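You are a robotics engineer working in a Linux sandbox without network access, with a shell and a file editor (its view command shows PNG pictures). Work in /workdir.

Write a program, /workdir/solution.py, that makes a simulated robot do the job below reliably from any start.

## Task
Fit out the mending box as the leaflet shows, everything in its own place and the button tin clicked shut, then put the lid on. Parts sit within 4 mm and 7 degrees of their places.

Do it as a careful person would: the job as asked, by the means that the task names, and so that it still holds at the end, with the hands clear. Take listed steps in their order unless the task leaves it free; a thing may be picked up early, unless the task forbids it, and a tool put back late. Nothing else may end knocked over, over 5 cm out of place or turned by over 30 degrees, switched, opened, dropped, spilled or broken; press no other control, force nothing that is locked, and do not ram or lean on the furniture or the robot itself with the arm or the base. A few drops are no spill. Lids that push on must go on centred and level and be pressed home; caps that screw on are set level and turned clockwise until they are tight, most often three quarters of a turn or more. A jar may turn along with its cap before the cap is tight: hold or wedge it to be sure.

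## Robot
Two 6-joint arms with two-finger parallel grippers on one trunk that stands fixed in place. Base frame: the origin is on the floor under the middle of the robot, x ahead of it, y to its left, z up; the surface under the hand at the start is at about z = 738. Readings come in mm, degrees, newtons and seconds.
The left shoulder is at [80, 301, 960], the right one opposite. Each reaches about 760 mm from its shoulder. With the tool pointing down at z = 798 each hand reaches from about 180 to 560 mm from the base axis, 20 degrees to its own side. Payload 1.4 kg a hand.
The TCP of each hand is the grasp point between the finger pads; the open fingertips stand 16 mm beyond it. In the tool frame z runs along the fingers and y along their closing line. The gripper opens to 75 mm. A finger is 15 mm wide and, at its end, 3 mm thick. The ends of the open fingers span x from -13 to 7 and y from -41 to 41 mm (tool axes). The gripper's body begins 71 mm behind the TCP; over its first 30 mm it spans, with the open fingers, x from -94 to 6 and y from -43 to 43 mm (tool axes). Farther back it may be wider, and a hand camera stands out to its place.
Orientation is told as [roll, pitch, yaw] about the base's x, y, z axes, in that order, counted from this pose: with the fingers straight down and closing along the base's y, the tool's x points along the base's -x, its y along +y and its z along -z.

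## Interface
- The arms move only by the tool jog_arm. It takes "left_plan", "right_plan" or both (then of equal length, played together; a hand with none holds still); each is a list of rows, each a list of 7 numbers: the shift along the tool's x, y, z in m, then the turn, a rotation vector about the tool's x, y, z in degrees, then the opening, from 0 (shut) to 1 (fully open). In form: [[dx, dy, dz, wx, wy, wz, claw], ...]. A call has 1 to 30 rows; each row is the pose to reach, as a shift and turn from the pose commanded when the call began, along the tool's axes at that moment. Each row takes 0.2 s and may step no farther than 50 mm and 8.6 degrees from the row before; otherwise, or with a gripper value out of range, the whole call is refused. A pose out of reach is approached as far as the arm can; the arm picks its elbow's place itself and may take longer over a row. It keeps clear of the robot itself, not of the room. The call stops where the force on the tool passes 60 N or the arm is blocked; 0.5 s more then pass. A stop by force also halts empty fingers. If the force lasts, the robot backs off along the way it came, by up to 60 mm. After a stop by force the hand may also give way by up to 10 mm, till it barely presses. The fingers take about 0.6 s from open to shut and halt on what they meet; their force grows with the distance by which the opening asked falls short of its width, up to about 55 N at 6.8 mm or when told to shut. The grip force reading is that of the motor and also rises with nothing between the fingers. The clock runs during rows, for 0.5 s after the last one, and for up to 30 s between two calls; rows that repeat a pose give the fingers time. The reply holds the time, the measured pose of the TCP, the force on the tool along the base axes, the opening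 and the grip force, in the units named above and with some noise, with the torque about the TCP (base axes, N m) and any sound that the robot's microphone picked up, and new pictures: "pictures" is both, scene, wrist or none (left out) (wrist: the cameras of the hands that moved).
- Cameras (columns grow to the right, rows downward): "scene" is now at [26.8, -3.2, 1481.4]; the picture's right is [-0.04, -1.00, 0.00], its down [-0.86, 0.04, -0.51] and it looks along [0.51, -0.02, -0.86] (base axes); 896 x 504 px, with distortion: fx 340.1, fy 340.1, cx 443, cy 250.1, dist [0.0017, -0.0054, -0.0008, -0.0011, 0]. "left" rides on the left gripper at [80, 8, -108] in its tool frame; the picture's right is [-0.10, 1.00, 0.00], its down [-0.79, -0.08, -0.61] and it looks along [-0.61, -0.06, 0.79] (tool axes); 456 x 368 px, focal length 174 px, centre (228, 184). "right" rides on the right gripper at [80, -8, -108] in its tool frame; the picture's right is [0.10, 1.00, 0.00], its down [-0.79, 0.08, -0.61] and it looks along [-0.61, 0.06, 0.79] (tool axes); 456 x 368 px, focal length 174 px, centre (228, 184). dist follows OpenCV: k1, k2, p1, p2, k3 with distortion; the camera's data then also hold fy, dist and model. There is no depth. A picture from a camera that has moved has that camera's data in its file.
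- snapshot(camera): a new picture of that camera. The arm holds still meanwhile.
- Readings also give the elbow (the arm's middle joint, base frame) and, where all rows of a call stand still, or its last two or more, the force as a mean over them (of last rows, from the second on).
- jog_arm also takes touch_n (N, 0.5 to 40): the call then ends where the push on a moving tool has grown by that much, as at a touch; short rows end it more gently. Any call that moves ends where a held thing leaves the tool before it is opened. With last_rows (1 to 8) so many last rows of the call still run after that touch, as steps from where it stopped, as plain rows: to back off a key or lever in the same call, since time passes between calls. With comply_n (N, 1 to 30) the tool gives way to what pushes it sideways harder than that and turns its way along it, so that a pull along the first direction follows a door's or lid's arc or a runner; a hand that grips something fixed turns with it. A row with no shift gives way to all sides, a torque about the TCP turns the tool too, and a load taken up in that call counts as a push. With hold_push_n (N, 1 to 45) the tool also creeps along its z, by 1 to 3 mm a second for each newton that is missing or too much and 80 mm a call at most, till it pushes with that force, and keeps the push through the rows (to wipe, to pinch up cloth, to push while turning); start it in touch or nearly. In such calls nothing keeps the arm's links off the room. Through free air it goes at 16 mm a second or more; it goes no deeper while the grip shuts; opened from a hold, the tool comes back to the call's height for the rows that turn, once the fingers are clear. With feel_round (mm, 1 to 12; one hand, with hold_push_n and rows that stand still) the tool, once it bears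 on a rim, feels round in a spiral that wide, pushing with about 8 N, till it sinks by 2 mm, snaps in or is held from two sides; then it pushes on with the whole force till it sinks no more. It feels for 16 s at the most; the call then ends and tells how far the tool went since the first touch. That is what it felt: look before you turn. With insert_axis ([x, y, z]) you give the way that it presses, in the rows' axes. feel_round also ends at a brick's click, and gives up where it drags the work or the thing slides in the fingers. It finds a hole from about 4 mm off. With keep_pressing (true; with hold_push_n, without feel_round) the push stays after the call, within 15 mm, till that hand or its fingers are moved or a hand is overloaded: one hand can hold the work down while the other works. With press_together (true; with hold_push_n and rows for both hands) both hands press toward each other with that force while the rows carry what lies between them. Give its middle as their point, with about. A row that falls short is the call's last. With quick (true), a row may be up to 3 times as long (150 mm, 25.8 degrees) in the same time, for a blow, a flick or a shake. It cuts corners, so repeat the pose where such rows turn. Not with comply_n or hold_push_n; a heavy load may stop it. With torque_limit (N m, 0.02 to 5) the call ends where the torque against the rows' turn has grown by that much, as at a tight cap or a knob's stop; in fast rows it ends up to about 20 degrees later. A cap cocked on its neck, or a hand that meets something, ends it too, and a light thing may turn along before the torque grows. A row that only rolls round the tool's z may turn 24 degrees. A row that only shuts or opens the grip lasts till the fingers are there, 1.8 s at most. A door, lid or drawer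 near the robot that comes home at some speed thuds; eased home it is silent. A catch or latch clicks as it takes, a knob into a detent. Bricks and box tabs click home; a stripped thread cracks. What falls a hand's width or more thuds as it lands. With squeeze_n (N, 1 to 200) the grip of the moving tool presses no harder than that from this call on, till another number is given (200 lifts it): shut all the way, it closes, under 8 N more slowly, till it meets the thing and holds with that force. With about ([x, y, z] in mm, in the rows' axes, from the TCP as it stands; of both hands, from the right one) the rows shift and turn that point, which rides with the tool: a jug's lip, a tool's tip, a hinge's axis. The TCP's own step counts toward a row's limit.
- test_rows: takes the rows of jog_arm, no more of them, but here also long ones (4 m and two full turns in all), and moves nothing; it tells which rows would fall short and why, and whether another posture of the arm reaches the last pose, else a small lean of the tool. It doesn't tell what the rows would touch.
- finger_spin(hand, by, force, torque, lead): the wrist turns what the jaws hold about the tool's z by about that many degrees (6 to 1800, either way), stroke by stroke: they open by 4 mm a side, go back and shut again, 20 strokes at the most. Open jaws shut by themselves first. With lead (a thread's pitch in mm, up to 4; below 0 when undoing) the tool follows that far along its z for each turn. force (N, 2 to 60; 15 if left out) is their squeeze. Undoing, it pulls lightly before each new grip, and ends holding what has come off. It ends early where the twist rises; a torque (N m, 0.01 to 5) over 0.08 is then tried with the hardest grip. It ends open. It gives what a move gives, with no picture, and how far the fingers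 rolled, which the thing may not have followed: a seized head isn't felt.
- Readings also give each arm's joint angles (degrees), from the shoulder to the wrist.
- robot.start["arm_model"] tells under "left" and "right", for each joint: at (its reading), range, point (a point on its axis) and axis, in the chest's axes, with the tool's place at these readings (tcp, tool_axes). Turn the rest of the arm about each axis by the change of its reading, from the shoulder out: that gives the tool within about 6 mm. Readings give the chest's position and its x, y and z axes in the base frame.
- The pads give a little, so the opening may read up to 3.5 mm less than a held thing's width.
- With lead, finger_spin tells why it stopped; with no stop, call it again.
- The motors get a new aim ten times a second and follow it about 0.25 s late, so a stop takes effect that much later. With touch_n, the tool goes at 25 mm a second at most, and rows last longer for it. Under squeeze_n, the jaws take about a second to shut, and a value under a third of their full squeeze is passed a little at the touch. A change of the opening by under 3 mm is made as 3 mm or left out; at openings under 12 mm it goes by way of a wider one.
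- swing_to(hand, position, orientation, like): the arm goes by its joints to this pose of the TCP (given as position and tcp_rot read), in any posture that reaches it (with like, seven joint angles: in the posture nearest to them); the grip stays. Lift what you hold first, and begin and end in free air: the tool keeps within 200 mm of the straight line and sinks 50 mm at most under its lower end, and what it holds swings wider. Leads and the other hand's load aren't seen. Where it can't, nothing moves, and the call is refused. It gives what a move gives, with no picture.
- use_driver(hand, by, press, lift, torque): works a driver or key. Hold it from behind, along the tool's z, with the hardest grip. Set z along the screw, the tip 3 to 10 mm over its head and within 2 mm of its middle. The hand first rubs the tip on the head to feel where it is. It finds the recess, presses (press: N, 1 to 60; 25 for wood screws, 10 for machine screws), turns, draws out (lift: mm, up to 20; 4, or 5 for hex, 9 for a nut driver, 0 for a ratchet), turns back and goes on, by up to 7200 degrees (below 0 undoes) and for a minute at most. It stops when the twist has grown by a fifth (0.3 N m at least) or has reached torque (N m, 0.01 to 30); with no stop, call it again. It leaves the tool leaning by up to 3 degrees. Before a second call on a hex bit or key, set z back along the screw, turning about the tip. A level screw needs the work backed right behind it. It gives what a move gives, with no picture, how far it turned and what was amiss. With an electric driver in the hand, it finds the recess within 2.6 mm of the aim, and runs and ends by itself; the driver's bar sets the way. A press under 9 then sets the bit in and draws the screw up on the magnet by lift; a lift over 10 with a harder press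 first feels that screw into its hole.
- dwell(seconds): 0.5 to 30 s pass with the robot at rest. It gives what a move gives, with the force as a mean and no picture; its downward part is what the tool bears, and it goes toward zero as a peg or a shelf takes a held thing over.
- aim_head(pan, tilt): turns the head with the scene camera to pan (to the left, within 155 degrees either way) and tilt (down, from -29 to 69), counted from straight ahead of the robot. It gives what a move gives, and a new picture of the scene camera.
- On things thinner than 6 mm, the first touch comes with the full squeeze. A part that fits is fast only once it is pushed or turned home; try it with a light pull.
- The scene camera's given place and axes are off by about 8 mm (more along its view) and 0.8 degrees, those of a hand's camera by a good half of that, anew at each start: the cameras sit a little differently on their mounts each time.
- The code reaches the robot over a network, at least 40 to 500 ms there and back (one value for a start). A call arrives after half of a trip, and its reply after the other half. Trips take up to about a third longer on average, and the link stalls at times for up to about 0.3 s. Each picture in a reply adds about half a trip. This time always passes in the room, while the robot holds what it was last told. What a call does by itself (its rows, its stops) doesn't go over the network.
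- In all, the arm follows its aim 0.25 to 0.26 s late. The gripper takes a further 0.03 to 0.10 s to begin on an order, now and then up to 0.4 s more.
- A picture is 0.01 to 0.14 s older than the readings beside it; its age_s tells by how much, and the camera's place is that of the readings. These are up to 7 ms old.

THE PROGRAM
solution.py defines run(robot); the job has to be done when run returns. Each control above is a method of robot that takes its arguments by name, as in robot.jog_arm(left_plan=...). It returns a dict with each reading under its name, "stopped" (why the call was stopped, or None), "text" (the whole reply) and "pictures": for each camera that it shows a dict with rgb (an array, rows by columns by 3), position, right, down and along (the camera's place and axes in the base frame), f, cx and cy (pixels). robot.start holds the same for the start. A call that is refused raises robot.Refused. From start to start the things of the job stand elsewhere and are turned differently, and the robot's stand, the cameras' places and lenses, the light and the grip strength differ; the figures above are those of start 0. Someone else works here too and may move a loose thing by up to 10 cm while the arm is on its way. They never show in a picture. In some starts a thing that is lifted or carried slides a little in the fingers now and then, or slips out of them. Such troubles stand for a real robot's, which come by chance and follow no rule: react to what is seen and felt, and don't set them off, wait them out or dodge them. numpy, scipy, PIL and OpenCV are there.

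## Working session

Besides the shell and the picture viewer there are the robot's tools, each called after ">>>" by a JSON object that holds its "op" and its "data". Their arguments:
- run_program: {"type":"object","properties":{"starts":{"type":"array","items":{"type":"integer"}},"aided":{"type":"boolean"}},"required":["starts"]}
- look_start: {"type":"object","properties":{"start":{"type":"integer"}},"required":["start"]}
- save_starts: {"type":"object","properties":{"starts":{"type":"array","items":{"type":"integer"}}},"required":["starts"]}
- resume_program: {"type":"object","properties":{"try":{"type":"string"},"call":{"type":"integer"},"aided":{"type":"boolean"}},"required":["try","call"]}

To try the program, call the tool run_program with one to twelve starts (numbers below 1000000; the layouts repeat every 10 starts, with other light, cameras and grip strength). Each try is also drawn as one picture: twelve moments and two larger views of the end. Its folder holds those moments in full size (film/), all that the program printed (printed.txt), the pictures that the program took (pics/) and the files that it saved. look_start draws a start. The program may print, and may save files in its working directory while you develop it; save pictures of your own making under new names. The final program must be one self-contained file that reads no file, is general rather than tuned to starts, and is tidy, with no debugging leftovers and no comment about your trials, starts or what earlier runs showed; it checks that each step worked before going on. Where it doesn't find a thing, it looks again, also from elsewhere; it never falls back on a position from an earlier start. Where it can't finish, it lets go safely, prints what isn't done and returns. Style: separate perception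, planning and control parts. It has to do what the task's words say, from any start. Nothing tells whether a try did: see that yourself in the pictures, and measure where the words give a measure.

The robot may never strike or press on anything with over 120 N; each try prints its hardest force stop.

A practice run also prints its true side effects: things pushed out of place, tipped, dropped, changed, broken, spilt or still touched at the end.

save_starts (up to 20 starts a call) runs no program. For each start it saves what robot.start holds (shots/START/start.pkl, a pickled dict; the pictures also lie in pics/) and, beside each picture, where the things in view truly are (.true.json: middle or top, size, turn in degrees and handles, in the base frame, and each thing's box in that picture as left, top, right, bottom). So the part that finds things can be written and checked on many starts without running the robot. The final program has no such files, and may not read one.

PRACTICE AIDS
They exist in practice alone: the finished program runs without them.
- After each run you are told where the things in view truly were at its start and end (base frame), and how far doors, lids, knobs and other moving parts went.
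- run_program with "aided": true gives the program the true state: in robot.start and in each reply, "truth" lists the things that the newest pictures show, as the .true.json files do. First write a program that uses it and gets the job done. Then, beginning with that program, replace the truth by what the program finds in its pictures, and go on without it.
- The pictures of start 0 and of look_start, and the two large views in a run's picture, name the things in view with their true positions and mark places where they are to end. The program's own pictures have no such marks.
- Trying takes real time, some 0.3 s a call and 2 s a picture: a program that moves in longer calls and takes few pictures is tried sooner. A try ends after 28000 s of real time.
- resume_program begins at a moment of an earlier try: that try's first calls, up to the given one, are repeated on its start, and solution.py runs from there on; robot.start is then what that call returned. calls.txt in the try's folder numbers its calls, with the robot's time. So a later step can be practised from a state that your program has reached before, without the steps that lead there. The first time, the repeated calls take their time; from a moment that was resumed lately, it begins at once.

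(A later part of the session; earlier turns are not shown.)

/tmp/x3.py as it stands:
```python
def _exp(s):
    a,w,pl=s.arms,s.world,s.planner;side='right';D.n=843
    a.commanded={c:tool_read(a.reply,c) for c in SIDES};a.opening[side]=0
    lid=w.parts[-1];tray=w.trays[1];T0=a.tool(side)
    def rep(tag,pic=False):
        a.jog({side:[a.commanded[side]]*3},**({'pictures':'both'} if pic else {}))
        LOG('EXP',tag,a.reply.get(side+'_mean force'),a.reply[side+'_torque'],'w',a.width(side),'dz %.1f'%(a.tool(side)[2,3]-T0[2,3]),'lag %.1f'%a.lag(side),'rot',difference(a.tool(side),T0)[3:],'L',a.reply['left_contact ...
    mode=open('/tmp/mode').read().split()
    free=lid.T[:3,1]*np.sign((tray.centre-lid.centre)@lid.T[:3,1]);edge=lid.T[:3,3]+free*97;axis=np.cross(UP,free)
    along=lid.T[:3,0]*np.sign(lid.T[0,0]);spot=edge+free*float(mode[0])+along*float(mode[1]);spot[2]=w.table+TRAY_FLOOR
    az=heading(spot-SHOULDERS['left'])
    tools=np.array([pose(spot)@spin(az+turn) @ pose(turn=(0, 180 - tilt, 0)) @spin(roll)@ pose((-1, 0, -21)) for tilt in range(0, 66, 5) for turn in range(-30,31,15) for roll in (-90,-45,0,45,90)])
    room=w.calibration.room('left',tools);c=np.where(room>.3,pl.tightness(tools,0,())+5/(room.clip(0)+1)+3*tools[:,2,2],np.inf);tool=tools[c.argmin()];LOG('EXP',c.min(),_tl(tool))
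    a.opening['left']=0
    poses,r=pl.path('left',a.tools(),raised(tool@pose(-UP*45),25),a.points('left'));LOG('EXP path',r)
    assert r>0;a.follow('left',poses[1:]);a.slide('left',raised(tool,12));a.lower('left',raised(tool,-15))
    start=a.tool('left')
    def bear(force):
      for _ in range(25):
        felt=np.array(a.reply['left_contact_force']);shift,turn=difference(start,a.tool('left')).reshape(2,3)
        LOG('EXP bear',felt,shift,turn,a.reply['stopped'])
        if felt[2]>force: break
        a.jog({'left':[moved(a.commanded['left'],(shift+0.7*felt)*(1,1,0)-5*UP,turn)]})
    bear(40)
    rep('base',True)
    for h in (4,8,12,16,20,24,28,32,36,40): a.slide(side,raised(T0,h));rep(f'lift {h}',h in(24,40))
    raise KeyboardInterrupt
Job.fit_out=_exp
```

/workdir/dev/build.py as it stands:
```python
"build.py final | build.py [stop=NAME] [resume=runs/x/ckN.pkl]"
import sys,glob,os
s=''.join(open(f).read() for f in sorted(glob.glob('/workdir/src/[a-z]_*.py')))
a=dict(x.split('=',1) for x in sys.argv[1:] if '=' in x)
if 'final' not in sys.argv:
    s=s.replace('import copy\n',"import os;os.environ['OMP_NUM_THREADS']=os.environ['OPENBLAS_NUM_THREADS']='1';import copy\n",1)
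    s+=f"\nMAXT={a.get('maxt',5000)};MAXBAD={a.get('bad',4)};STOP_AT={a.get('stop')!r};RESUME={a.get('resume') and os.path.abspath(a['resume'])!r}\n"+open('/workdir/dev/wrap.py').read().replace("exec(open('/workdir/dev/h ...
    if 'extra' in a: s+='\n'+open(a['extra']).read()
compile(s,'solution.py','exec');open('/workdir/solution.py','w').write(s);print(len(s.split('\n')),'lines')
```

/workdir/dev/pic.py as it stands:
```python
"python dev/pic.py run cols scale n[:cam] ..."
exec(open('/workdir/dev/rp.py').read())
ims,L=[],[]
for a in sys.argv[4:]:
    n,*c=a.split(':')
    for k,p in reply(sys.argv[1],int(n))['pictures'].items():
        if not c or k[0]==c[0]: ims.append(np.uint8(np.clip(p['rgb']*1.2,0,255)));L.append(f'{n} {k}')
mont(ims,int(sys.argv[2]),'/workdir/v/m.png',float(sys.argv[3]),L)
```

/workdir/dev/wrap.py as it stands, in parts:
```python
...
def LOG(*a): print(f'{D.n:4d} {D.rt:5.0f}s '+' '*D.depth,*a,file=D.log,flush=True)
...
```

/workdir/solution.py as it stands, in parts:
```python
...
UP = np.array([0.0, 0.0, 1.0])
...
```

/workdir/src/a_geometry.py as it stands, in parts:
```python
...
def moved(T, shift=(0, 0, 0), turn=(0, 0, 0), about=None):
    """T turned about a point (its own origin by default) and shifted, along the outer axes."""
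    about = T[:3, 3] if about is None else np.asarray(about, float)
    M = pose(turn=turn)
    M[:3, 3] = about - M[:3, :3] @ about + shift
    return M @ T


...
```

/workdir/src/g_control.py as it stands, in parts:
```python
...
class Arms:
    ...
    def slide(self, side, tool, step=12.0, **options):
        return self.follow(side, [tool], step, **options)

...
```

```bash
cd /workdir; grep -E "EXP|Error|Trace|MISH" runs/038*/log.txt
```

```text
runs/038_start25/log.txt:  57   241s  EXP view (145, np.float64(-97.0), 0)
runs/038_start25/log.txt:  60   249s  EXP view (145, np.float64(-97.0), 0)
runs/038_start25/log.txt:  62   255s  EXP view (-145, np.float64(-97.0), 0)
runs/038_start25/log.txt:  65   263s  EXP view (-145, np.float64(-97.0), 0)
runs/038_start25/log.txt:  68   271s  EXP view (0, np.float64(-97.0), 0)
runs/038_start25/log.txt:  70   277s  EXP view (0, np.float64(-97.0), 0)
runs/038_start25/log.txt:  72   281s  EXP view (145, np.float64(97.0), 0)
runs/038_start25/log.txt:  75   291s  EXP view (145, np.float64(97.0), 0)
runs/038_start25/log.txt:  77   297s  EXP view (-145, np.float64(97.0), 0)
runs/038_start25/log.txt:  79   304s  EXP view (-145, np.float64(97.0), 0)
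runs/038_start25/log.txt:  94   328s  EXP [0.04, -0.16, -12.17] [-0.31, 0.06, -0.01]
runs/038_start35/log.txt:  53   221s  EXP view (145, np.float64(-97.0), 0)
runs/038_start35/log.txt:  56   231s  EXP view (145, np.float64(-97.0), 0)
runs/038_start35/log.txt:  58   237s  EXP view (-145, np.float64(-97.0), 0)
runs/038_start35/log.txt:  60   243s  EXP view (-145, np.float64(-97.0), 0)
runs/038_start35/log.txt:  64   257s  EXP view (0, np.float64(-97.0), 0)
runs/038_start35/log.txt:  66   261s  EXP view (0, np.float64(-97.0), 0)
runs/038_start35/log.txt:  69   269s  EXP view (145, np.float64(97.0), 0)
runs/038_start35/log.txt:  72   280s  EXP view (145, np.float64(97.0), 0)
runs/038_start35/log.txt:  74   286s  EXP view (-145, np.float64(97.0), 0)
runs/038_start35/log.txt:  76   292s  EXP view (-145, np.float64(97.0), 0)
runs/038_start35/log.txt:  91   312s  EXP [0.08, -0.32, -13.28] [-0.34, 0.09, -0.01]
```

```bash
cd /workdir && python dev/pic.py 038_start25 3 1.2 57 60 62 65 68 70 72 77 79
```

```text
(no output)
```

View /workdir/v/m.png

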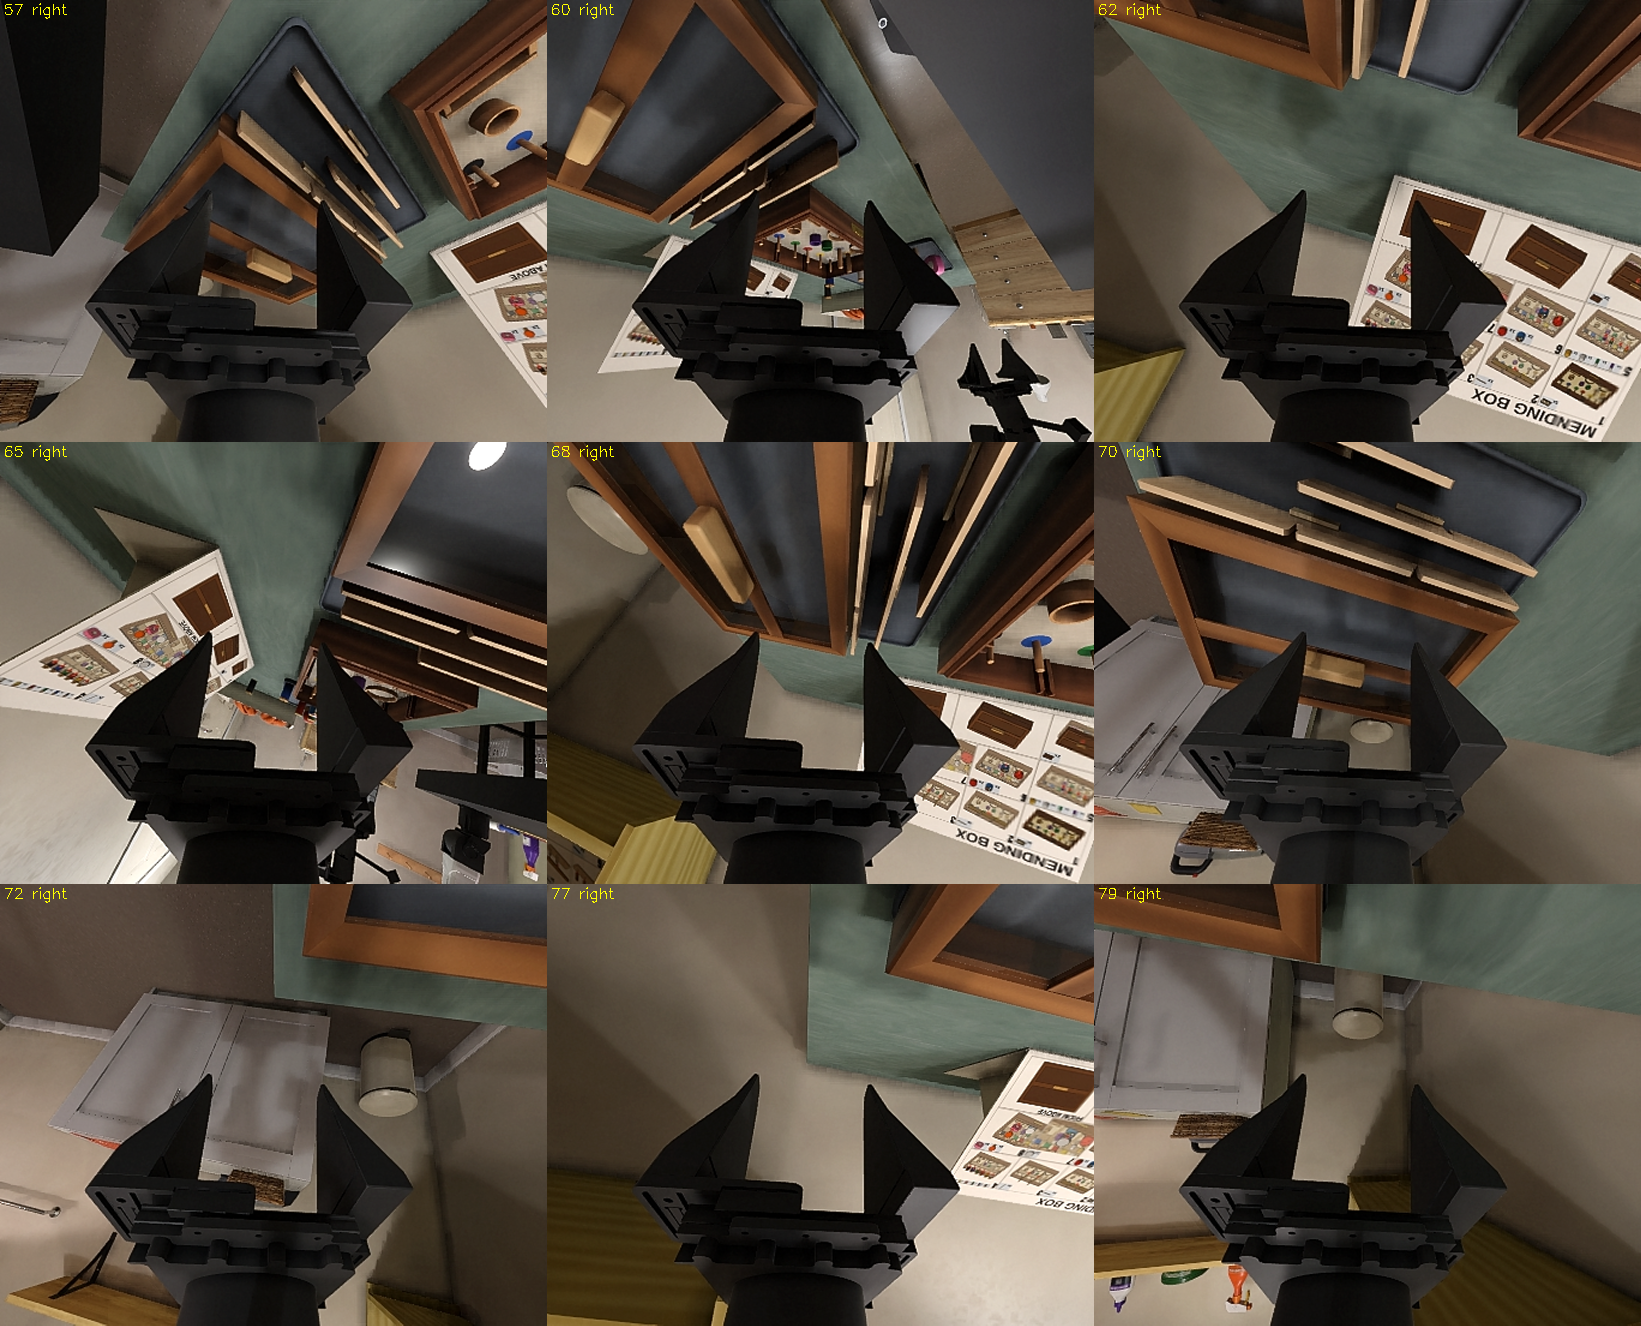

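```bash
cd /workdir && python - <<'E'
s=open('/tmp/x3.py').read()
s=s.replace("(shift+0.7*felt)*(1,1,0)-5*UP,turn)","(1.1*felt)*(1,1,0)-6*UP,turn)").replace("LOG('EXP bear'","LOG('bear'")
i=s.index("    bear(40)");j=s.index("    raise Key")
s=s[:i]+'''    bear(25)
    rep('base',True)
    outer=lid.T[:3,3]-free*97
    for ang in (2,4,6,8,10,12,14,16,18,20,22,24):
        a.slide(side,moved(T0,turn=-axis*ang,about=outer));rep(f'pry {ang}',ang in(12,18,24))
'''+s[j:]
open('/tmp/x3.py','w').write(s)
E
echo "16 -50" > /tmp/mode; python dev/build.py resume=runs/032_start35/ck817.pkl extra=/tmp/x3.py
```

```text
2909 lines
```

>>> {"op": "resume_program", "data": {"try": "032_start35", "call": 843, "aided": true}}

```text
start 35: the program ran to its end; ended at 1823 s after 47 calls; force stops 1, the hardest at 60 N; side effects: mb lid tray is still touched; mb lid is still touched; mb lid does not stay where it was left; mb lid tray does not stay where it was left; picture: runs/039_start35/film.png
truly, at the start (base frame, mm): mending box middle [478.0, -118.0, 773.0], turned -102.0 degrees; long divider middle [380.0, -354.0, 771.0], turned -14.0 degrees; short divider middle [351.0, -292.0, 771.0], turned -14.0 degrees; short divider middle [427.0, -338.0, 771.0], turned -14.0 degrees; mending box lid middle [355.0, -458.0, 783.0], turned -14.0 degrees; white thread reel middle [532.0, 83.0, 776.0], turned -102.0 degrees; yellow thread reel middle [456.0, 127.0, 776.0], turned 60.0 degrees; red thread reel middle [604.0, 205.0, 776.0], turned 143.0 degrees; green thread reel middle [560.0, 218.0, 776.0], turned -102.0 degrees; blue thread reel middle [632.0, 49.0, 776.0], turned 6.0 degrees; black thread reel middle [801.0, 194.0, 770.0], turned 161.0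 degrees; gold thimble middle [387.0, 263.0, 758.0], turned 93.0 degrees; silver thimble middle [392.0, 90.0, 761.0], turned -119.0 degrees; green needle case middle [469.0, 167.0, 782.0], turned -102.0 degrees; purple needle case middle [494.0, 333.0, 782.0], turned -163.0 degrees; pin cushion middle [574.0, 286.0, 777.0], turned -102.0 degrees
truly, at the end (base frame, mm): mending box middle [479.0, -119.0, 773.0], turned -102.0 degrees; long divider middle [499.0, -123.0, 775.0], turned 78.0 degrees; short divider middle [488.0, -73.0, 775.0], turned -12.0 degrees; short divider middle [470.0, -164.0, 775.0], turned -12.0 degrees; mending box lid middle [348.0, -509.0, 796.0], turned -13.0 degrees; white thread reel middle [556.0, -18.0, 780.0], turned -91.0 degrees; yellow thread reel middle [546.0, -60.0, 780.0], turned 63.0 degrees; red thread reel middle [536.0, -109.0, 780.0], turned 140.0 degrees; green thread reel middle [528.0, -151.0, 780.0], turned -137.0 degrees; blue thread reel middle [518.0, -199.0, 780.0], turned 108.0 degrees; black thread reel middle [509.0, -242.0, 780.0], turned 104.0 degrees; gold thimble middle [499.0, -7.0, 795.0], turned -122.0 degrees; silver thimble middle [489.0, -47.0, 795.0], turned 132.0 degrees; green needle case middle [480.0, -98.0, 786.0], turned -136.0 degrees; purple needle case middle [472.0, -139.0, 786.0], turned -145.0 degrees; pin cushion middle [445.0, -17.0, 781.0], turned -151.0 degrees
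stopped
```

```bash
cd /workdir; grep -E "EXP|Error|Trace" runs/039*/log.txt | cut -c1-230
```

```text
 843     0s  EXP -0.09408706007599266 [ 335. -326.  764.] tilt 40
 843     0s  EXP path 6.158323843201124
 866  1794s  EXP base [-0.47, -7.05, -0.04] [0.89, -0.18, -0.16] w 14.4 dz 0.3 lag 0.1 rot [-1.9 -0.8 -1.1] L [-2.3, 7.4, 26.6] [322.9, -343.3, 772.4] None []
 868  1796s  EXP pry 2 [0.47, -4.43, -8.6] [0.31, 0.03, -0.34] w 14.4 dz 1.4 lag -2.2 rot [-0.5 -1.2 -1.3] L [-1.7, 2.6, 24.8] [322.4, -344.4, 773.0] None []
 870  1799s  EXP pry 4 [1.6, -0.86, -11.11] [-0.47, 0.23, -0.44] w 14.4 dz 2.3 lag -4.5 rot [ 0.7 -1.  -1.7] L [-1.4, 2.4, 23.7] [321.6, -346.3, 773.4] None []
 872  1801s  EXP pry 6 [2.13, -0.51, -11.17] [-0.8, 0.31, -0.47] w 14.7 dz 3.8 lag -6.0 rot [ 2.4 -0.5 -1.9] L [-1.1, 1.1, 23.4] [320.9, -348.1, 774.7] None []
 874  1803s  EXP pry 8 [2.2, 0.15, -23.04] [-0.79, 0.47, -0.6] w 15.3 dz 5.0 lag -7.8 rot [ 3.9 -0.6 -2. ] L [-1.6, 0.4, 24.1] [320.2, -351.9, 778.0] None []
 876  1806s  EXP pry 10 [2.2, 0.64, -25.01] [-0.97, 0.33, -0.38] w 15.6 dz 6.7 lag -9.2 rot [ 5.4 -0.6 -1.7] L [-0.9, -1.8, 21.6] [319.5, -354.2, 779.7] None []
 878  1808s  EXP pry 12 [0.55, 2.06, -24.97] [-0.92, 0.17, -0.08] w 15.6 dz 6.4 lag 0.0 rot [ 5.4  0.1 -2. ] L [-0.6, 2.4, 3.8] [322.1, -356.2, 781.4] stopped in row 3 (left hand): the force on the tool passed its limit at 60 N (t
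 880  1811s  EXP pry 14 [-0.39, 0.08, -18.24] [-1.21, 0.26, 0.0] w 16.2 dz 15.2 lag -6.2 rot [ 8.8 -1.7  1.5] L [0.8, 0.3, 5.3] [324.2, -361.0, 790.1] None []
 882  1813s  EXP pry 16 [-0.36, 0.89, -17.21] [-1.1, 0.12, -0.05] w 16.5 dz 17.6 lag -6.8 rot [10.6 -2.4  1.6] L [-0.8, -1.8, 4.9] [324.7, -363.1, 793.7] None []
 884  1816s  EXP pry 18 [-0.32, 1.18, -17.18] [-1.09, 0.13, -0.03] w 16.8 dz 19.1 lag -7.8 rot [12.3 -2.8  1.8] L [0.5, -1.4, 5.7] [324.4, -364.4, 795.2] None []
 886  1818s  EXP pry 20 [0.02, 1.3, -17.2] [-1.13, 0.13, -0.1] w 17.4 dz 20.5 lag -8.9 rot [14.1 -3.3  2.1] L [-0.3, -1.8, 5.6] [324.0, -364.9, 795.6] None []
 888  1821s  EXP pry 22 [-0.27, 1.66, -17.55] [-1.13, 0.09, -0.08] w 17.7 dz 21.5 lag -10.4 rot [15.8 -4.1  2.2] L [-0.2, -2.1, 6.3] [323.6, -365.5, 796.1] None []
 890  1823s  EXP pry 24 [-0.09, 1.92, -17.55] [-1.23, 0.14, -0.09] w 18.3 dz 22.6 lag -11.8 rot [17.3 -4.9  2.5] L [0.2, -3.1, 5.8] [322.6, -365.9, 796.4] None []
```

```bash
cd /workdir && ls src dev && wc -l src/*.py && cat src/g_control.py
```

```text
dev:
arm.pkl
armfit.py
armfit2.py
armfit3.py
ba0.py
box.pkl
boxfit.py
build.py
cal1.pkl
cal1.py
cal2.py
cal3.py
cal4.pkl
cal4.py
cal5.py
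cal6.py
cat.py
dbg.py
det1.py
det1_0.pkl
det1_1.pkl
det1_2.pkl
det1_3.pkl
det1_4.pkl
det1_5.pkl
det1_6.pkl
det1_7.pkl
det1_8.pkl
det1_9.pkl
det2.py
det3.py
det4.py
det4s.py
dv.py
ed.py
ex1.py
ex2.py
ex3.py
ex5.py
ex6.py
ex7.py
fit2.pkl
fit2.py
fit3.py
fit4.py
fr1.py
fr2.py
hand1.pkl
hand1.py
hand2.py
hand3.py
hand4.py
hand5.py
held1.py
held2.py
hooks.py
ins.py
jt.py
kin0.py
lg.sh
lid1.py
mis.sh
mkheld.py
mkset.py
mont.py
ovm.py
paint.pkl
paint.py
paint2.py
par.json
pic.py
rp.py
se.py
sf.py
sg.py
shapes.py
slips.py
so1.py
st.py
stat.py
sv.py
svl.py
t1.py
te.py
tr.py
w0.pkl
w1.pkl
w2.pkl
w3.pkl
w4.pkl
w5.pkl
w6.pkl
w7.pkl
w8.pkl
w9.pkl
wrap.py

src:
a_geometry.py
b_models.py
c_vision.py
c_vision2.py
d_calibration.py
e_world.py
f_planning.py
g_control.py
   343 src/a_geometry.py
   326 src/b_models.py
   201 src/c_vision.py
   232 src/c_vision2.py
   158 src/d_calibration.py
   586 src/e_world.py
   301 src/f_planning.py
   610 src/g_control.py
  2757 total


# ======================================================================================
# Control
# ======================================================================================

HOVER = 7.0
SWAYS = np.vstack([np.tile(1.8 * ring(7), (3, 1)), 0 * UP])
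TAPS = np.vstack([np.zeros((2, 3)), 1.6 * ring(3), -2.6 * ring(3)])


class Mishap(Exception):
    """A step has not gone as planned."""


class Load:
    """A part in a hand; grip is the tool's pose in the part's frame and width the opening that it takes."""

    def __init__(self, side, part, grip, width):
        self.side, self.part, self.grip, self.width = side, part, grip, width


class Arms:
    """Moves the hands to true poses and takes their pictures."""

    def __init__(self, robot, world, planner):
        self.robot, self.world, self.planner, self.reply = robot, world, planner, robot.start
        self.commanded = {side: tool_read(robot.start, side) for side in SIDES}
        self.opening = dict.fromkeys(SIDES, FULL_OPENING)
        self.load, self.clicked = None, False

    def tool(self, side):
        return self.world.calibration.true_tool(side, tool_read(self.reply, side))

    def tools(self):
        return {side: self.tool(side) for side in SIDES}

    def width(self, side):
        return self.reply[side + "_grip_width"]

    def jog(self, plans, **options):
        """Plays rows through the readings given for each hand; returns whether the call ended early."""
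        for side, readings in plans.items():
            steps = [difference(inverse(self.commanded[side]) @ T, np.eye(4)) for T in readings]
            options[side + "_plan"] = [np.r_[step[:3] / 1000, step[3:], self.opening[side] / FULL_OPENING].tolist() for step in steps]
        self.reply = self.robot.jog_arm(**options)
        self.clicked |= any(sound in self.reply["text"] for sound in ("click", "snap"))
        ended = bool(self.reply["stopped"]) or "out of reach" in self.reply["text"] or "hold_push_n" in options
        if "left the tool" in self.reply["text"]:
            self.reply = self.robot.dwell(seconds=1.5)
        for side, readings in plans.items():
            read = tool_read(self.reply, side)
            for T in (readings[:1] if ended else readings) + [read]:
                self.world.calibration.travelled(side, T)
            self.commanded[side] = read if ended else readings[-1]
        self.mind_load()
        return ended

    def mind_load(self):
        load = self.load
        if load:
            load.part.T = self.tool(load.side) @ inverse(load.grip)
            if self.width(load.side) < 0.4 * load.width:
                load.part.forget()
                self.load = None
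                raise Mishap("it slipped out of the fingers")

    def follow(self, side, tools, step=30.0, **options):
        """Moves through true poses in rows of at most so many mm; returns whether it was stopped."""
        ahead = [reachable(side, self.world.calibration.reading_for(side, tool)) for tool in tools]
        while ahead:
            readings = []
            for last, T in zip([self.commanded[side]] + ahead, ahead):
                rows = int(np.ceil((np.linalg.norm(difference(T, last).reshape(2, 3), axis=1) / (step, 6.5)).max()))
                readings += [between(last, T, (k + 1) / rows) for k in range(rows)]
            if readings and self.jog({side: readings[:24]}, **options):
                return True
            ahead = readings[24:]
        return False

    def slide(self, side, tool, step=12.0, **options):
        return self.follow(side, [tool], step, **options)

    def shortfall(self, side, tool):
        """By how many mm and degrees a true pose lies beyond what the arm can do."""
        reading = self.world.calibration.reading_for(side, tool)
        return length(difference(reachable(side, reading), reading))

    def lag(self, side):
        """How far a hand stands above where it is told to be."""
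        return self.reply[side + "_position"][2] - self.commanded[side][2, 3]

    def lower(self, side, tool, force=2.5):
        """Moves down to a pose in short steps, until the hand bears on something; returns how far above the pose it has ended."""
        free, short = self.lag(side), self.tool(side)[2, 3] - tool[2, 3]
        height = short - free
        for _ in range(int(abs(short) / 4) + 6):
            height -= min(short, 5)
            self.slide(side, raised(tool, height))
            pressed, short = self.lag(side) - free, self.tool(side)[2, 3] - tool[2, 3]
            if pressed > (1 if self.reply[side + "_contact_force"][2] > force else force + 7):
                self.slide(side, raised(tool, height + pressed - 1))
                break
            if short < 1 or self.reply["stopped"]:
                break
        return short

    def shimmy(self, side, tool, size=1.0):
        """Moves slowly to a near pose, swaying in small circles on the way."""
        start, goal = self.commanded[side], self.world.calibration.reading_for(side, tool)
        self.jog({side: [reachable(side, moved(between(start, goal, (k + 1) / len(SWAYS)), size * sway)) for k, sway in enumerate(SWAYS)]})

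    def droop(self, side):
        """The shift and turn by which a load pulls a hand off its command; swaying first undoes the joints' friction."""
        self.jog({side: [reachable(side, moved(self.commanded[side], sway)) for sway in SWAYS]})
        return difference(tool_read(self.reply, side), self.commanded[side]).reshape(2, 3)

    def points(self, side):
        """Points on a hand and on what it holds, in the tool's frame."""
        points = hand_points(round(max(self.width(side), self.opening[side])))
        if self.load and self.load.side == side:
            points = np.vstack([points, self.load.part.at(inverse(self.load.grip)).outward(self.load.part.corners)])
        return points

    def lift_load(self):
        """Raises the held part above all things, and round the platform's edge."""
        side, height = self.load.side, max(self.world.table + CEILING - self.load.part.foot, 10)
        self.follow(side, [off_platform(raised(self.tool(side), rise), self.points(side)) for rise in np.arange(9, height + 9, 9)])

    def travel(self, side, goal):
        """Goes over the things to a pose, after taking the other arm out of the way if need be."""
        points = self.points(side)
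        poses, room = self.planner.path(side, self.tools(), goal, points)
        for azimuth in (0, 60):
            if room <= 18 and not (self.load and self.load.side != side):
                self.draw_in(other(side), azimuth)
                poses, room = self.planner.path(side, self.tools(), goal, points)
        if room < 0:
            raise Mishap("there is no clear way for the hand")
        if self.follow(side, poses[1:]):
            raise Mishap("the arm met something on its way")

    def draw_in(self, side, azimuth):
        """Takes a hand high and near its shoulder, and at least so many degrees round to its own side."""
        joints, outward = joints_for(side, self.tool(side)), OUTWARD[side]
        for goal in drawn_in(side, joints[0], joints[5]), drawn_in(side, outward * max(outward * joints[0], azimuth), joints[5] / 2):
            self.follow(side, self.planner.path(side, self.tools(), goal, self.points(side))[0][1:], 45.0)

    def set_fingers(self, side, opening, squeeze=200):
        self.opening[side] = min(opening, FULL_OPENING)
        self.jog({side: [self.commanded[side]]}, squeeze_n=squeeze)

    def look(self, *sides):
        """Views of the hands' cameras, taken at one moment; the pause also shows where the hands come to rest."""
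        self.jog({side: [self.commanded[side]] for side in sides}, pictures="wrist")
        for side in sides:
            self.commanded[side] = between(self.commanded[side], tool_read(self.reply, side), 0.4)
        return [self.world.view(self.reply, side) for side in sides]

    def overview(self):
        """Views of the whole table from the head, with the arms out of the way."""
        for side in SIDES:
            self.draw_in(side, 88)
        return [self.world.view(self.robot.aim_head(pan=pan, tilt=56), "scene") for pan in (30, -15)]


class Job:
    """Puts the parts in, step by step, and sees to it that each has got to its place."""

    TRIES = 7

    def __init__(self, robot):
        self.world = World(robot.start)
        self.planner = Planner(self.world)
        self.arms = Arms(robot, self.world, self.planner)
        self.misfits = 0

    # ---- looking

    def look(self, *sides):
        """Views of the hands' cameras, set right by the box where they show it."""
        world, views = self.world, self.arms.look(*sides)
        for view in views:
            if world.overlooks_box(view):
                self.misfits = 0 if world.take_bearing(view) else self.misfits + 1
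        if self.misfits >= 3:
            self.misfits = 0
            world.find_box_again(self.arms.overview())
            raise Mishap("the box was not where it had been")
        return [world.place_camera(view) for view in views]

    def go_to_see(self, body, sides=SIDES, eyes=(), margin=18.0, busy=()):
        """Takes the better placed of some hands to where it sees a body; returns that hand, or None."""
        tools = self.arms.tools()
        _, tool, side = min(((*self.planner.viewpoint(side, tools, body, eyes, margin, busy), side) for side in sides), key=lambda o: o[0])
        if tool is None:
            return None
        self.arms.opening[side] = FULL_OPENING
        self.arms.travel(side, tool)
        return side

    def view_of(self, body, views=(), sides=SIDES):
        """A list with one more view of a body, unless no hand can get to see it."""
        side = self.go_to_see(body, sides, [view.eye for view in views])
        return [*views, *(self.look(side) if side else ())]

    def get_bearings(self):
        """Finds the box, learns the errors of arms and cameras from views of it, and then finds all else."""
        world, overview = self.world, self.arms.overview()
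        if not world.find_box(overview):
            raise Mishap("the box was not found")
        world.balance_colours(overview)
        world.survey(overview)
        for side in SIDES[::-1]:
            views = []
            while len(views) < 7 and self.go_to_see(world.box, [side], [view.eye for view in views], 45 if len(views) < 3 else 20):
                views += self.arms.look(side)
                if len(views) == 3:
                    world.calibration.mount_camera(side, views)
                for view in views if len(views) >= 3 else ():
                    view.registered or world.register(view, 7, 100)
            if sum(view.registered for view in views) < 3:
                raise Mishap(f"the {side} hand's camera does not make out the box")
            world.balance_colours([world.place_camera(view) for view in views])
        world.calibration.fix_frame()
        world.survey(overview)
        self.search_overview(overview)

    def search_overview(self, overview):
        for view in overview:
            self.world.search_for(self.world.unsure(), [view])

    def study(self, part):
        """Looks at a loose part from as many sides as it takes to know its pose; returns the views."""
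        world, views = self.world, []
        for count in range(4):
            views = self.view_of(part, views, [nearer_side(part)])
            if not views or part.reach < TINY and count < 2:
                continue
            if part.reach < TINY:
                world.scrutinise(part, views)
                break
            found = world.review(part, world.steady(part, views))
            if part.T is None:
                break
            plain = part.certainty > SURE and abs(part.T[2, 2]) > 0.99
            if found and (abs(world.notch_side(part, views)) > 0.6 if part.notch else count >= min(int(part.failures) + (not plain), 2)):
                break
        return views

    def examine(self, part):
        """Looks closely at a loose part and its neighbours; returns the views, or none if the part is not there."""
        world, views = self.world, self.study(part)
        if not views or part.T is None:
            return []
        world.review_tray(views)
        place = part.centre
        for neighbour in world.known(part):
            if neighbour.T is not None and not neighbour.seated and length(neighbour.centre - place) < part.reach + neighbour.reach + 45:
                world.review(neighbour, views)
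        for count in range(len(views)):
            doubted = [neighbour for neighbour in world.unsure() if neighbour is not part and neighbour.reach < LARGE]
            world.search_for(doubted, views[:count + 1], round_about([place], part.reach + 90))
        if part.T is None:
            return []
        if part.notch and world.notch_side(part, views) < 0:
            part.T = part.T @ spin(180)
        return views

    def search(self, part, place):
        """Looks for the missing parts with a hand over a place, or with the head if there is no place."""
        world = self.world
        if place is None:
            return self.search_overview(self.arms.overview())
        for view in self.view_of(part.at(part.standing(np.eye(4), (*place[:2], world.ground(place, part))))):
            world.search_for(world.unsure(), [view])

    def find(self, part):
        """Views that show a part where it now is. The longer it has to be searched for, the less is asked of a match."""
        places = [part.last_seen] * (part.last_seen is not None) + [None, *self.world.lookouts(), None]
        credit, part.examined, self.world.calibration.stray = 0.0, [], {}
        for count in range(len(places) + 1):
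            if part.T is not None:
                guess, views = part.centre, self.examine(part)
< truncated lines 402-440 >
... 3 and arms.shortfall(side, tool) < 3:
                return side, tool, width, stations
            planner.stretch_for(part)
        raise Mishap("it keeps moving")

    def straddle(self, part, side, grip, width, views):
        """Lowers the open fingers round a part, anew if they come down beside it; returns the pose in which to close them."""
        arms, tool = self.arms, part.T @ grip
        height = arms.tool(side)[2, 3] - tool[2, 3] - 14
        leeway = max(14 - min(length(point - grip[:3, 3]) for point, _, _ in part.pinches), 6)
        for _ in range(3):
            arms.slide(side, raised(tool, height))
            short = arms.lower(side, tool, 3)
            between_fingers = inverse(arms.tool(side)) @ part.T
            self.confirm(part, side, views[-1:])
            planned = arms.tool(side) @ between_fingers
            part.T, (shift, turn) = part.likest(part.T, planned), part.gap(part.T, planned)
            if short <= leeway and shift < 8 and turn < 20:
                return raised(part.T @ grip, (short + 1) * (short > 2))
            arms.slide(side, raised(arms.tool(side), height - short))
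            tool = part.T @ grip
            if not 3 < shift < 30 or turn > 20 or self.planner.risk(part, tool, width) > 4 * REGRIP:
                break
        raise Mishap("the fingers did not get round it")

    def take(self, part, side, tool, width, views):
        """Picks a part up with a planned grip, which is aimed anew once the fingers are round it."""
        arms, planned = self.arms, inverse(part.T) @ tool
        tool = self.straddle(part, side, planned, width, views)
        arms.lower(side, tool, 3)
        arms.set_fingers(side, 0, part.squeeze)
        if not width - 4.5 < arms.width(side) < width + 3 or arms.width(side) < 0.4:
            arms.set_fingers(side, arms.width(side) + PLAY + width * (arms.width(side) < width))
            raise Mishap("the fingers did not close on it as they should")
        grip = inverse(part.T) @ arms.tool(side)
        centred = moved(grip, grip[:3, 1] * ((planned - grip)[:3, 3] @ grip[:3, 1]))
        arms.load = Load(side, part, centred, arms.width(side))
        part.seated, part.origins, part.letdowns, arms.clicked = False, part.origins + [part.T], [], False
        arms.lift_load()

    def sight_load(self, watcher):
        """Finds how the held part sits in the fingers; returns by how many mm that differs from what was thought."""
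        load = self.arms.load
        views = self.look(*filter(None, (watcher, load.side)))
        self.arms.mind_load()
        body = self.world.in_hand(load.part, self.arms.tool(load.side), views) or load.part
        shift, turn = load.part.gap(body.T, load.part.T)
        load.part.T, load.grip = body.T, inverse(body.T) @ self.arms.tool(load.side)
        return shift + np.radians(turn) * body.reach

    def watcher_for(self, station, *others):
        """Takes the free hand to where it sees the mouth of a holder differently from the carrying hand and others."""
        arms, load = self.arms, self.arms.load
        eyes = [carry(arms.tool(side), self.world.calibration.mounts[side][:3, 3]) for side in (load.side, *filter(None, others))]
        busy = [arms.tool(load.side), self.aim(station.T, station.mouth + HOVER), self.aim(station.T, station.mouth / 2)]
        return self.go_to_see(load.part.at(raised(station.T, station.mouth + HOVER)), [other(load.side)], eyes, busy=busy)

    def bring(self, stations):
        """Carries the held part over the best of some stations; returns that one and the hand that watches."""
        arms, load, watcher = self.arms, self.arms.load, None
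        for _ in range(3):
            cost, station, tool = self.planner.put(load.part, load.side, load.grip, load.width, stations)
            if cost > 6 * REGRIP and len(stations) == 1:
                stations = stations + self.planner.stopovers(load.part, stations[0])
                cost, station, tool = self.planner.put(load.part, load.side, load.grip, load.width, stations)
            if tool is None:
                raise Mishap("it cannot be put down as it is held")
            arms.travel(load.side, raised(tool, max(self.world.table + CEILING - load.part.at(station.T).foot, station.mouth + 15)))
            watcher = self.watcher_for(station) if station.mouth else None
            if self.sight_load(watcher) < 8:
                break
        return station, watcher

    def aim(self, target, height):
        """The pose of the tool that has the held part so high over a target."""
        load = self.arms.load
        tool = raised(load.part.likest(target, load.part.T), height) @ load.grip
        if self.arms.shortfall(load.side, tool) > 4:
            raise Mishap("it has shifted in the fingers by more than the arm can make up for")
        return tool

    def dip(self, target, mouth, end):
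        """Starts a divider into its slots: one end goes in first and finds the wall, which lines up the other."""
        load, along = self.arms.load, end * target[:3, 0]
        tilt = np.cross(UP, along) * np.degrees(5 / load.part.reach)
        self.arms.slide(load.side, self.aim(moved(target, -2.5 * along, tilt), mouth + HOVER))
        self.arms.shimmy(load.side, self.aim(moved(target, -2.5 * along, tilt), mouth - 1))
        self.arms.slide(load.side, self.aim(moved(target, 2 * along, tilt), mouth - 2))
        self.arms.shimmy(load.side, self.aim(moved(target, 2 * along, tilt / 2), mouth - 8))
        self.arms.slide(load.side, self.aim(target, mouth - 12))

    def sink(self, target, mouth, droop):
        """Lowers the held part to a target and works it past what it meets; returns whether it is in.

        A round part that is well within its holder is left to slide the rest of the way, unless that has failed before.
        """
        arms, side, part = self.arms, self.arms.load.side, self.arms.load.part
        slack, large = 7 if part.clicks else 2, part.reach > LARGE
        short = arms.lower(side, moved(self.aim(target, -4), *-droop * (1, 1, 0))) - 4
        for force in (2.5, 5, 10):
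            if (short > slack or large) if force < 5 else slack < short < mouth - 5:
                arms.shimmy(side, self.aim(target, short - 3), 1 + large)
                short = arms.lower(side, self.aim(target, -4), force) - 4
            if length((part.centre - part.at(target).centre)[:2]) > 4.5 + part.reach / 20:
                return False
            if part.turns == ROUND and part.failures < 2 and short < mouth / 3:
                return True
        return short < slack + 1.5

    def insert(self, station, watcher):
        """Lines the held part up over its holder and lowers it in; while it meets the rim, it tries a little to the side."""
        world, arms, side, part = self.world, self.arms, self.arms.load.side, self.arms.load.part
        seat = inverse(world.box.T) @ station.T if station.onward else part.seat
        droop = arms.droop(side) if part.reach > LARGE else np.zeros((2, 3))
        for attempt, offset in enumerate(TAPS):
            if attempt == 3:
                watcher = self.watcher_for(station, watcher) or watcher
            for _ in range(3):
                arms.slide(side, moved(self.aim(world.box.T @ seat, station.mouth + HOVER), *-droop))
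                if self.sight_load(watcher) < 2:
                    break
            target = moved(world.box.T @ seat, offset * (1 + (part.reach > LARGE)))
            if part.paint == "ply":
                self.dip(target, station.mouth, (-1) ** attempt)
            if (part.paint != "ply" or self.sight_load(watcher) < 5) and self.sink(target, station.mouth, droop):
                return
            world.calibration.box_may_have_moved(0.5)
            rim = part.at(world.box.T @ seat).foot + station.mouth
            arms.slide(side, raised(arms.tool(side), max(rim - part.foot, 0) + HOVER + part.reach / 6))
            self.sight_load(watcher)
        raise Mishap("it does not go into its holder")

    def let_go(self):
        """Opens the fingers a little and lifts them clear."""
        arms, load = self.arms, self.arms.load
        arms.load = None
        arms.set_fingers(load.side, load.width + 0.7 * PLAY)
        arms.slide(load.side, raised(arms.tool(load.side), 55), 8.0)

    def set_down(self, target):
        self.arms.slide(self.arms.load.side, self.aim(target, 12))
        self.arms.lower(self.arms.load.side, self.aim(target, -15))
        self.let_go()

    def press_home(self, part):
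        """Presses on the middle of a lid, harder and harder until it clicks."""
        arms = self.arms
        side, tool = self.planner.press(part)
        if tool is None:
            raise Mishap("no hand can press on it")
        arms.opening[side] = 0
        arms.travel(side, raised(tool, 15))
        for force in (30, 45):
            if not arms.clicked:
                arms.lower(side, raised(tool, -8))
                arms.jog({side: [arms.commanded[side]] * 15}, hold_push_n=force, insert_axis=(-tool[2, :3]).tolist())
                arms.jog({side: [arms.commanded[side]] * 10}, hold_push_n=1, insert_axis=(-tool[2, :3]).tolist())
                arms.slide(side, raised(tool, 5))
        arms.slide(side, raised(tool, 50))
        if part.clicks and not arms.clicked:
            raise Mishap("it did not click")

    def check(self, part, views=()):
        """Whether a part is seen in its place; it is looked at from more sides before it counts as out of it."""
        for _ in range(3):
            if views and self.world.check_seat(part, views[-2:]):
                return True
            views = self.view_of(part.at(self.world.seat(part)), views)
        return bool(views) and self.world.check_seat(part, views[-2:])

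    def secure(self, part, *sides):
        """Presses a lid home, and makes sure that a part that has been put in sits in its place."""
        if part.lid:
            self.press_home(part)
        if not self.check(part, self.look(*sides) if sides else ()):
            raise Mishap("it does not sit in its place")

    def move(self, part, views, aside):
        """Takes a part up once and puts it aside, or into its seat or, failing that, where it is better placed for it."""
        part.letdowns.append(part.centre)
        side, tool, width, stations = self.hover(part, aside, views)
        self.take(part, side, tool, width, views)
        station, watcher = self.bring(stations)
        if not station.mouth:
            self.set_down(station.T)
            return
        self.insert(station, watcher)
        self.let_go()
        self.world.calibration.box_may_have_moved(0.3)
        if not station.onward:
            self.secure(part, *filter(None, (watcher, side)))

    def advance(self, part):
        """Moves a part, or one that is in its way. A lid that lies askew on the box comes off first, so that the box can be seen."""
        world, last = self.world, part is self.world.parts[-1]
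        if last and not world.glazed() and not self.inspect():
            raise Mishap("the box is not ready for it")
        views = self.find(part)
        if world.at_seat(part) and not part.lid:
            part.seated = True
        elif world.at_seat(part) and (self.arms.clicked or not part.clicks):
            self.secure(part)
        elif culprit := world.intruder(part) or self.planner.hindrance(part):
            self.move(culprit, self.find(culprit), not twins(part, culprit))
        else:
            self.move(part, views, last and world.glazed())

    def recover(self):
        """Puts down what is held: on a free spot or, failing that, where it came from or on whatever is under it."""
        arms = self.arms
        for _ in range(2):
                if arms.load:
                    arms.lift_load()
                    self.set_down(self.bring(self.planner.dumps(arms.load.part))[0].T)
            if load := arms.load:
                arms.travel(load.side, reachable(load.side, raised(load.part.origins[-1] @ load.grip, CEILING)))
            if load := arms.load:
                arms.lower(load.side, raised(arms.tool(load.side), self.world.table - load.part.foot))
                self.let_go()

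    # ---- the job as a whole

    def prepare(self):
        """Gets its bearings, from the beginning again if that fails; returns whether it has them."""
        for _ in range(3):
            try:
                self.get_bearings()
                return True
            except Exception as trouble:
                reason = str(trouble)
                self.world.start_afresh(self.arms.robot.start)
        print(f"Not done: nothing is put into the mending box ({reason}).")
        return False

    def attempt(self, part):
        """Goes on with a part until it is in or something goes wrong; each move counts as a small failure."""
        try:
            while not part.seated and part.failures < self.TRIES:
                part.failures += 0.25
                self.advance(part)
        except Exception as trouble:
            part.failures, part.trouble = part.failures + 0.75, str(trouble)
            self.recover()

    def urgency(self, part):
        """Within a step, parts that are easy to get at come first, and of those the ones with the longest way."""
        if part.T is None:
            return int(part.failures), True, 0.0
        return int(part.failures), self.planner.difficulty(part) > 3 * REGRIP, -length(self.world.seat(part)[:3, 3] - part.centre)

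    def next_part(self):
        """The part to go on with, if any; a lid waits until all before it is in."""
        complete = True
        for step in self.world.steps:
            pending = [part for part in step if not part.seated and part.failures < self.TRIES and (complete or not part.lid)]
            if pending:
                return min(pending, key=self.urgency)
            complete &= all(part.seated for part in step)
        return None

    def inspect(self):
        """Whether all parts are still seen in their places, before the box is closed."""
        views = self.view_of(self.world.box, self.view_of(self.world.box))
        return all([self.check(part, views) for part in self.world.parts[:-1] if part.paint != "tin"])

    def fit_out(self):
        while part := self.next_part():
            self.attempt(part)

    def finish(self):
        """Takes the hands clear, and tells what is not done."""
        self.recover()
        for side in SIDES:
                self.arms.draw_in(side, 30)
        for part in self.world.parts:
            if not part.seated:
                print(f"Not done: the {part.name} is not in its place ({part.trouble}).")


def run(robot):
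    job = Job(robot)
    if job.prepare():
        job.fit_out()
    job.finish()
```

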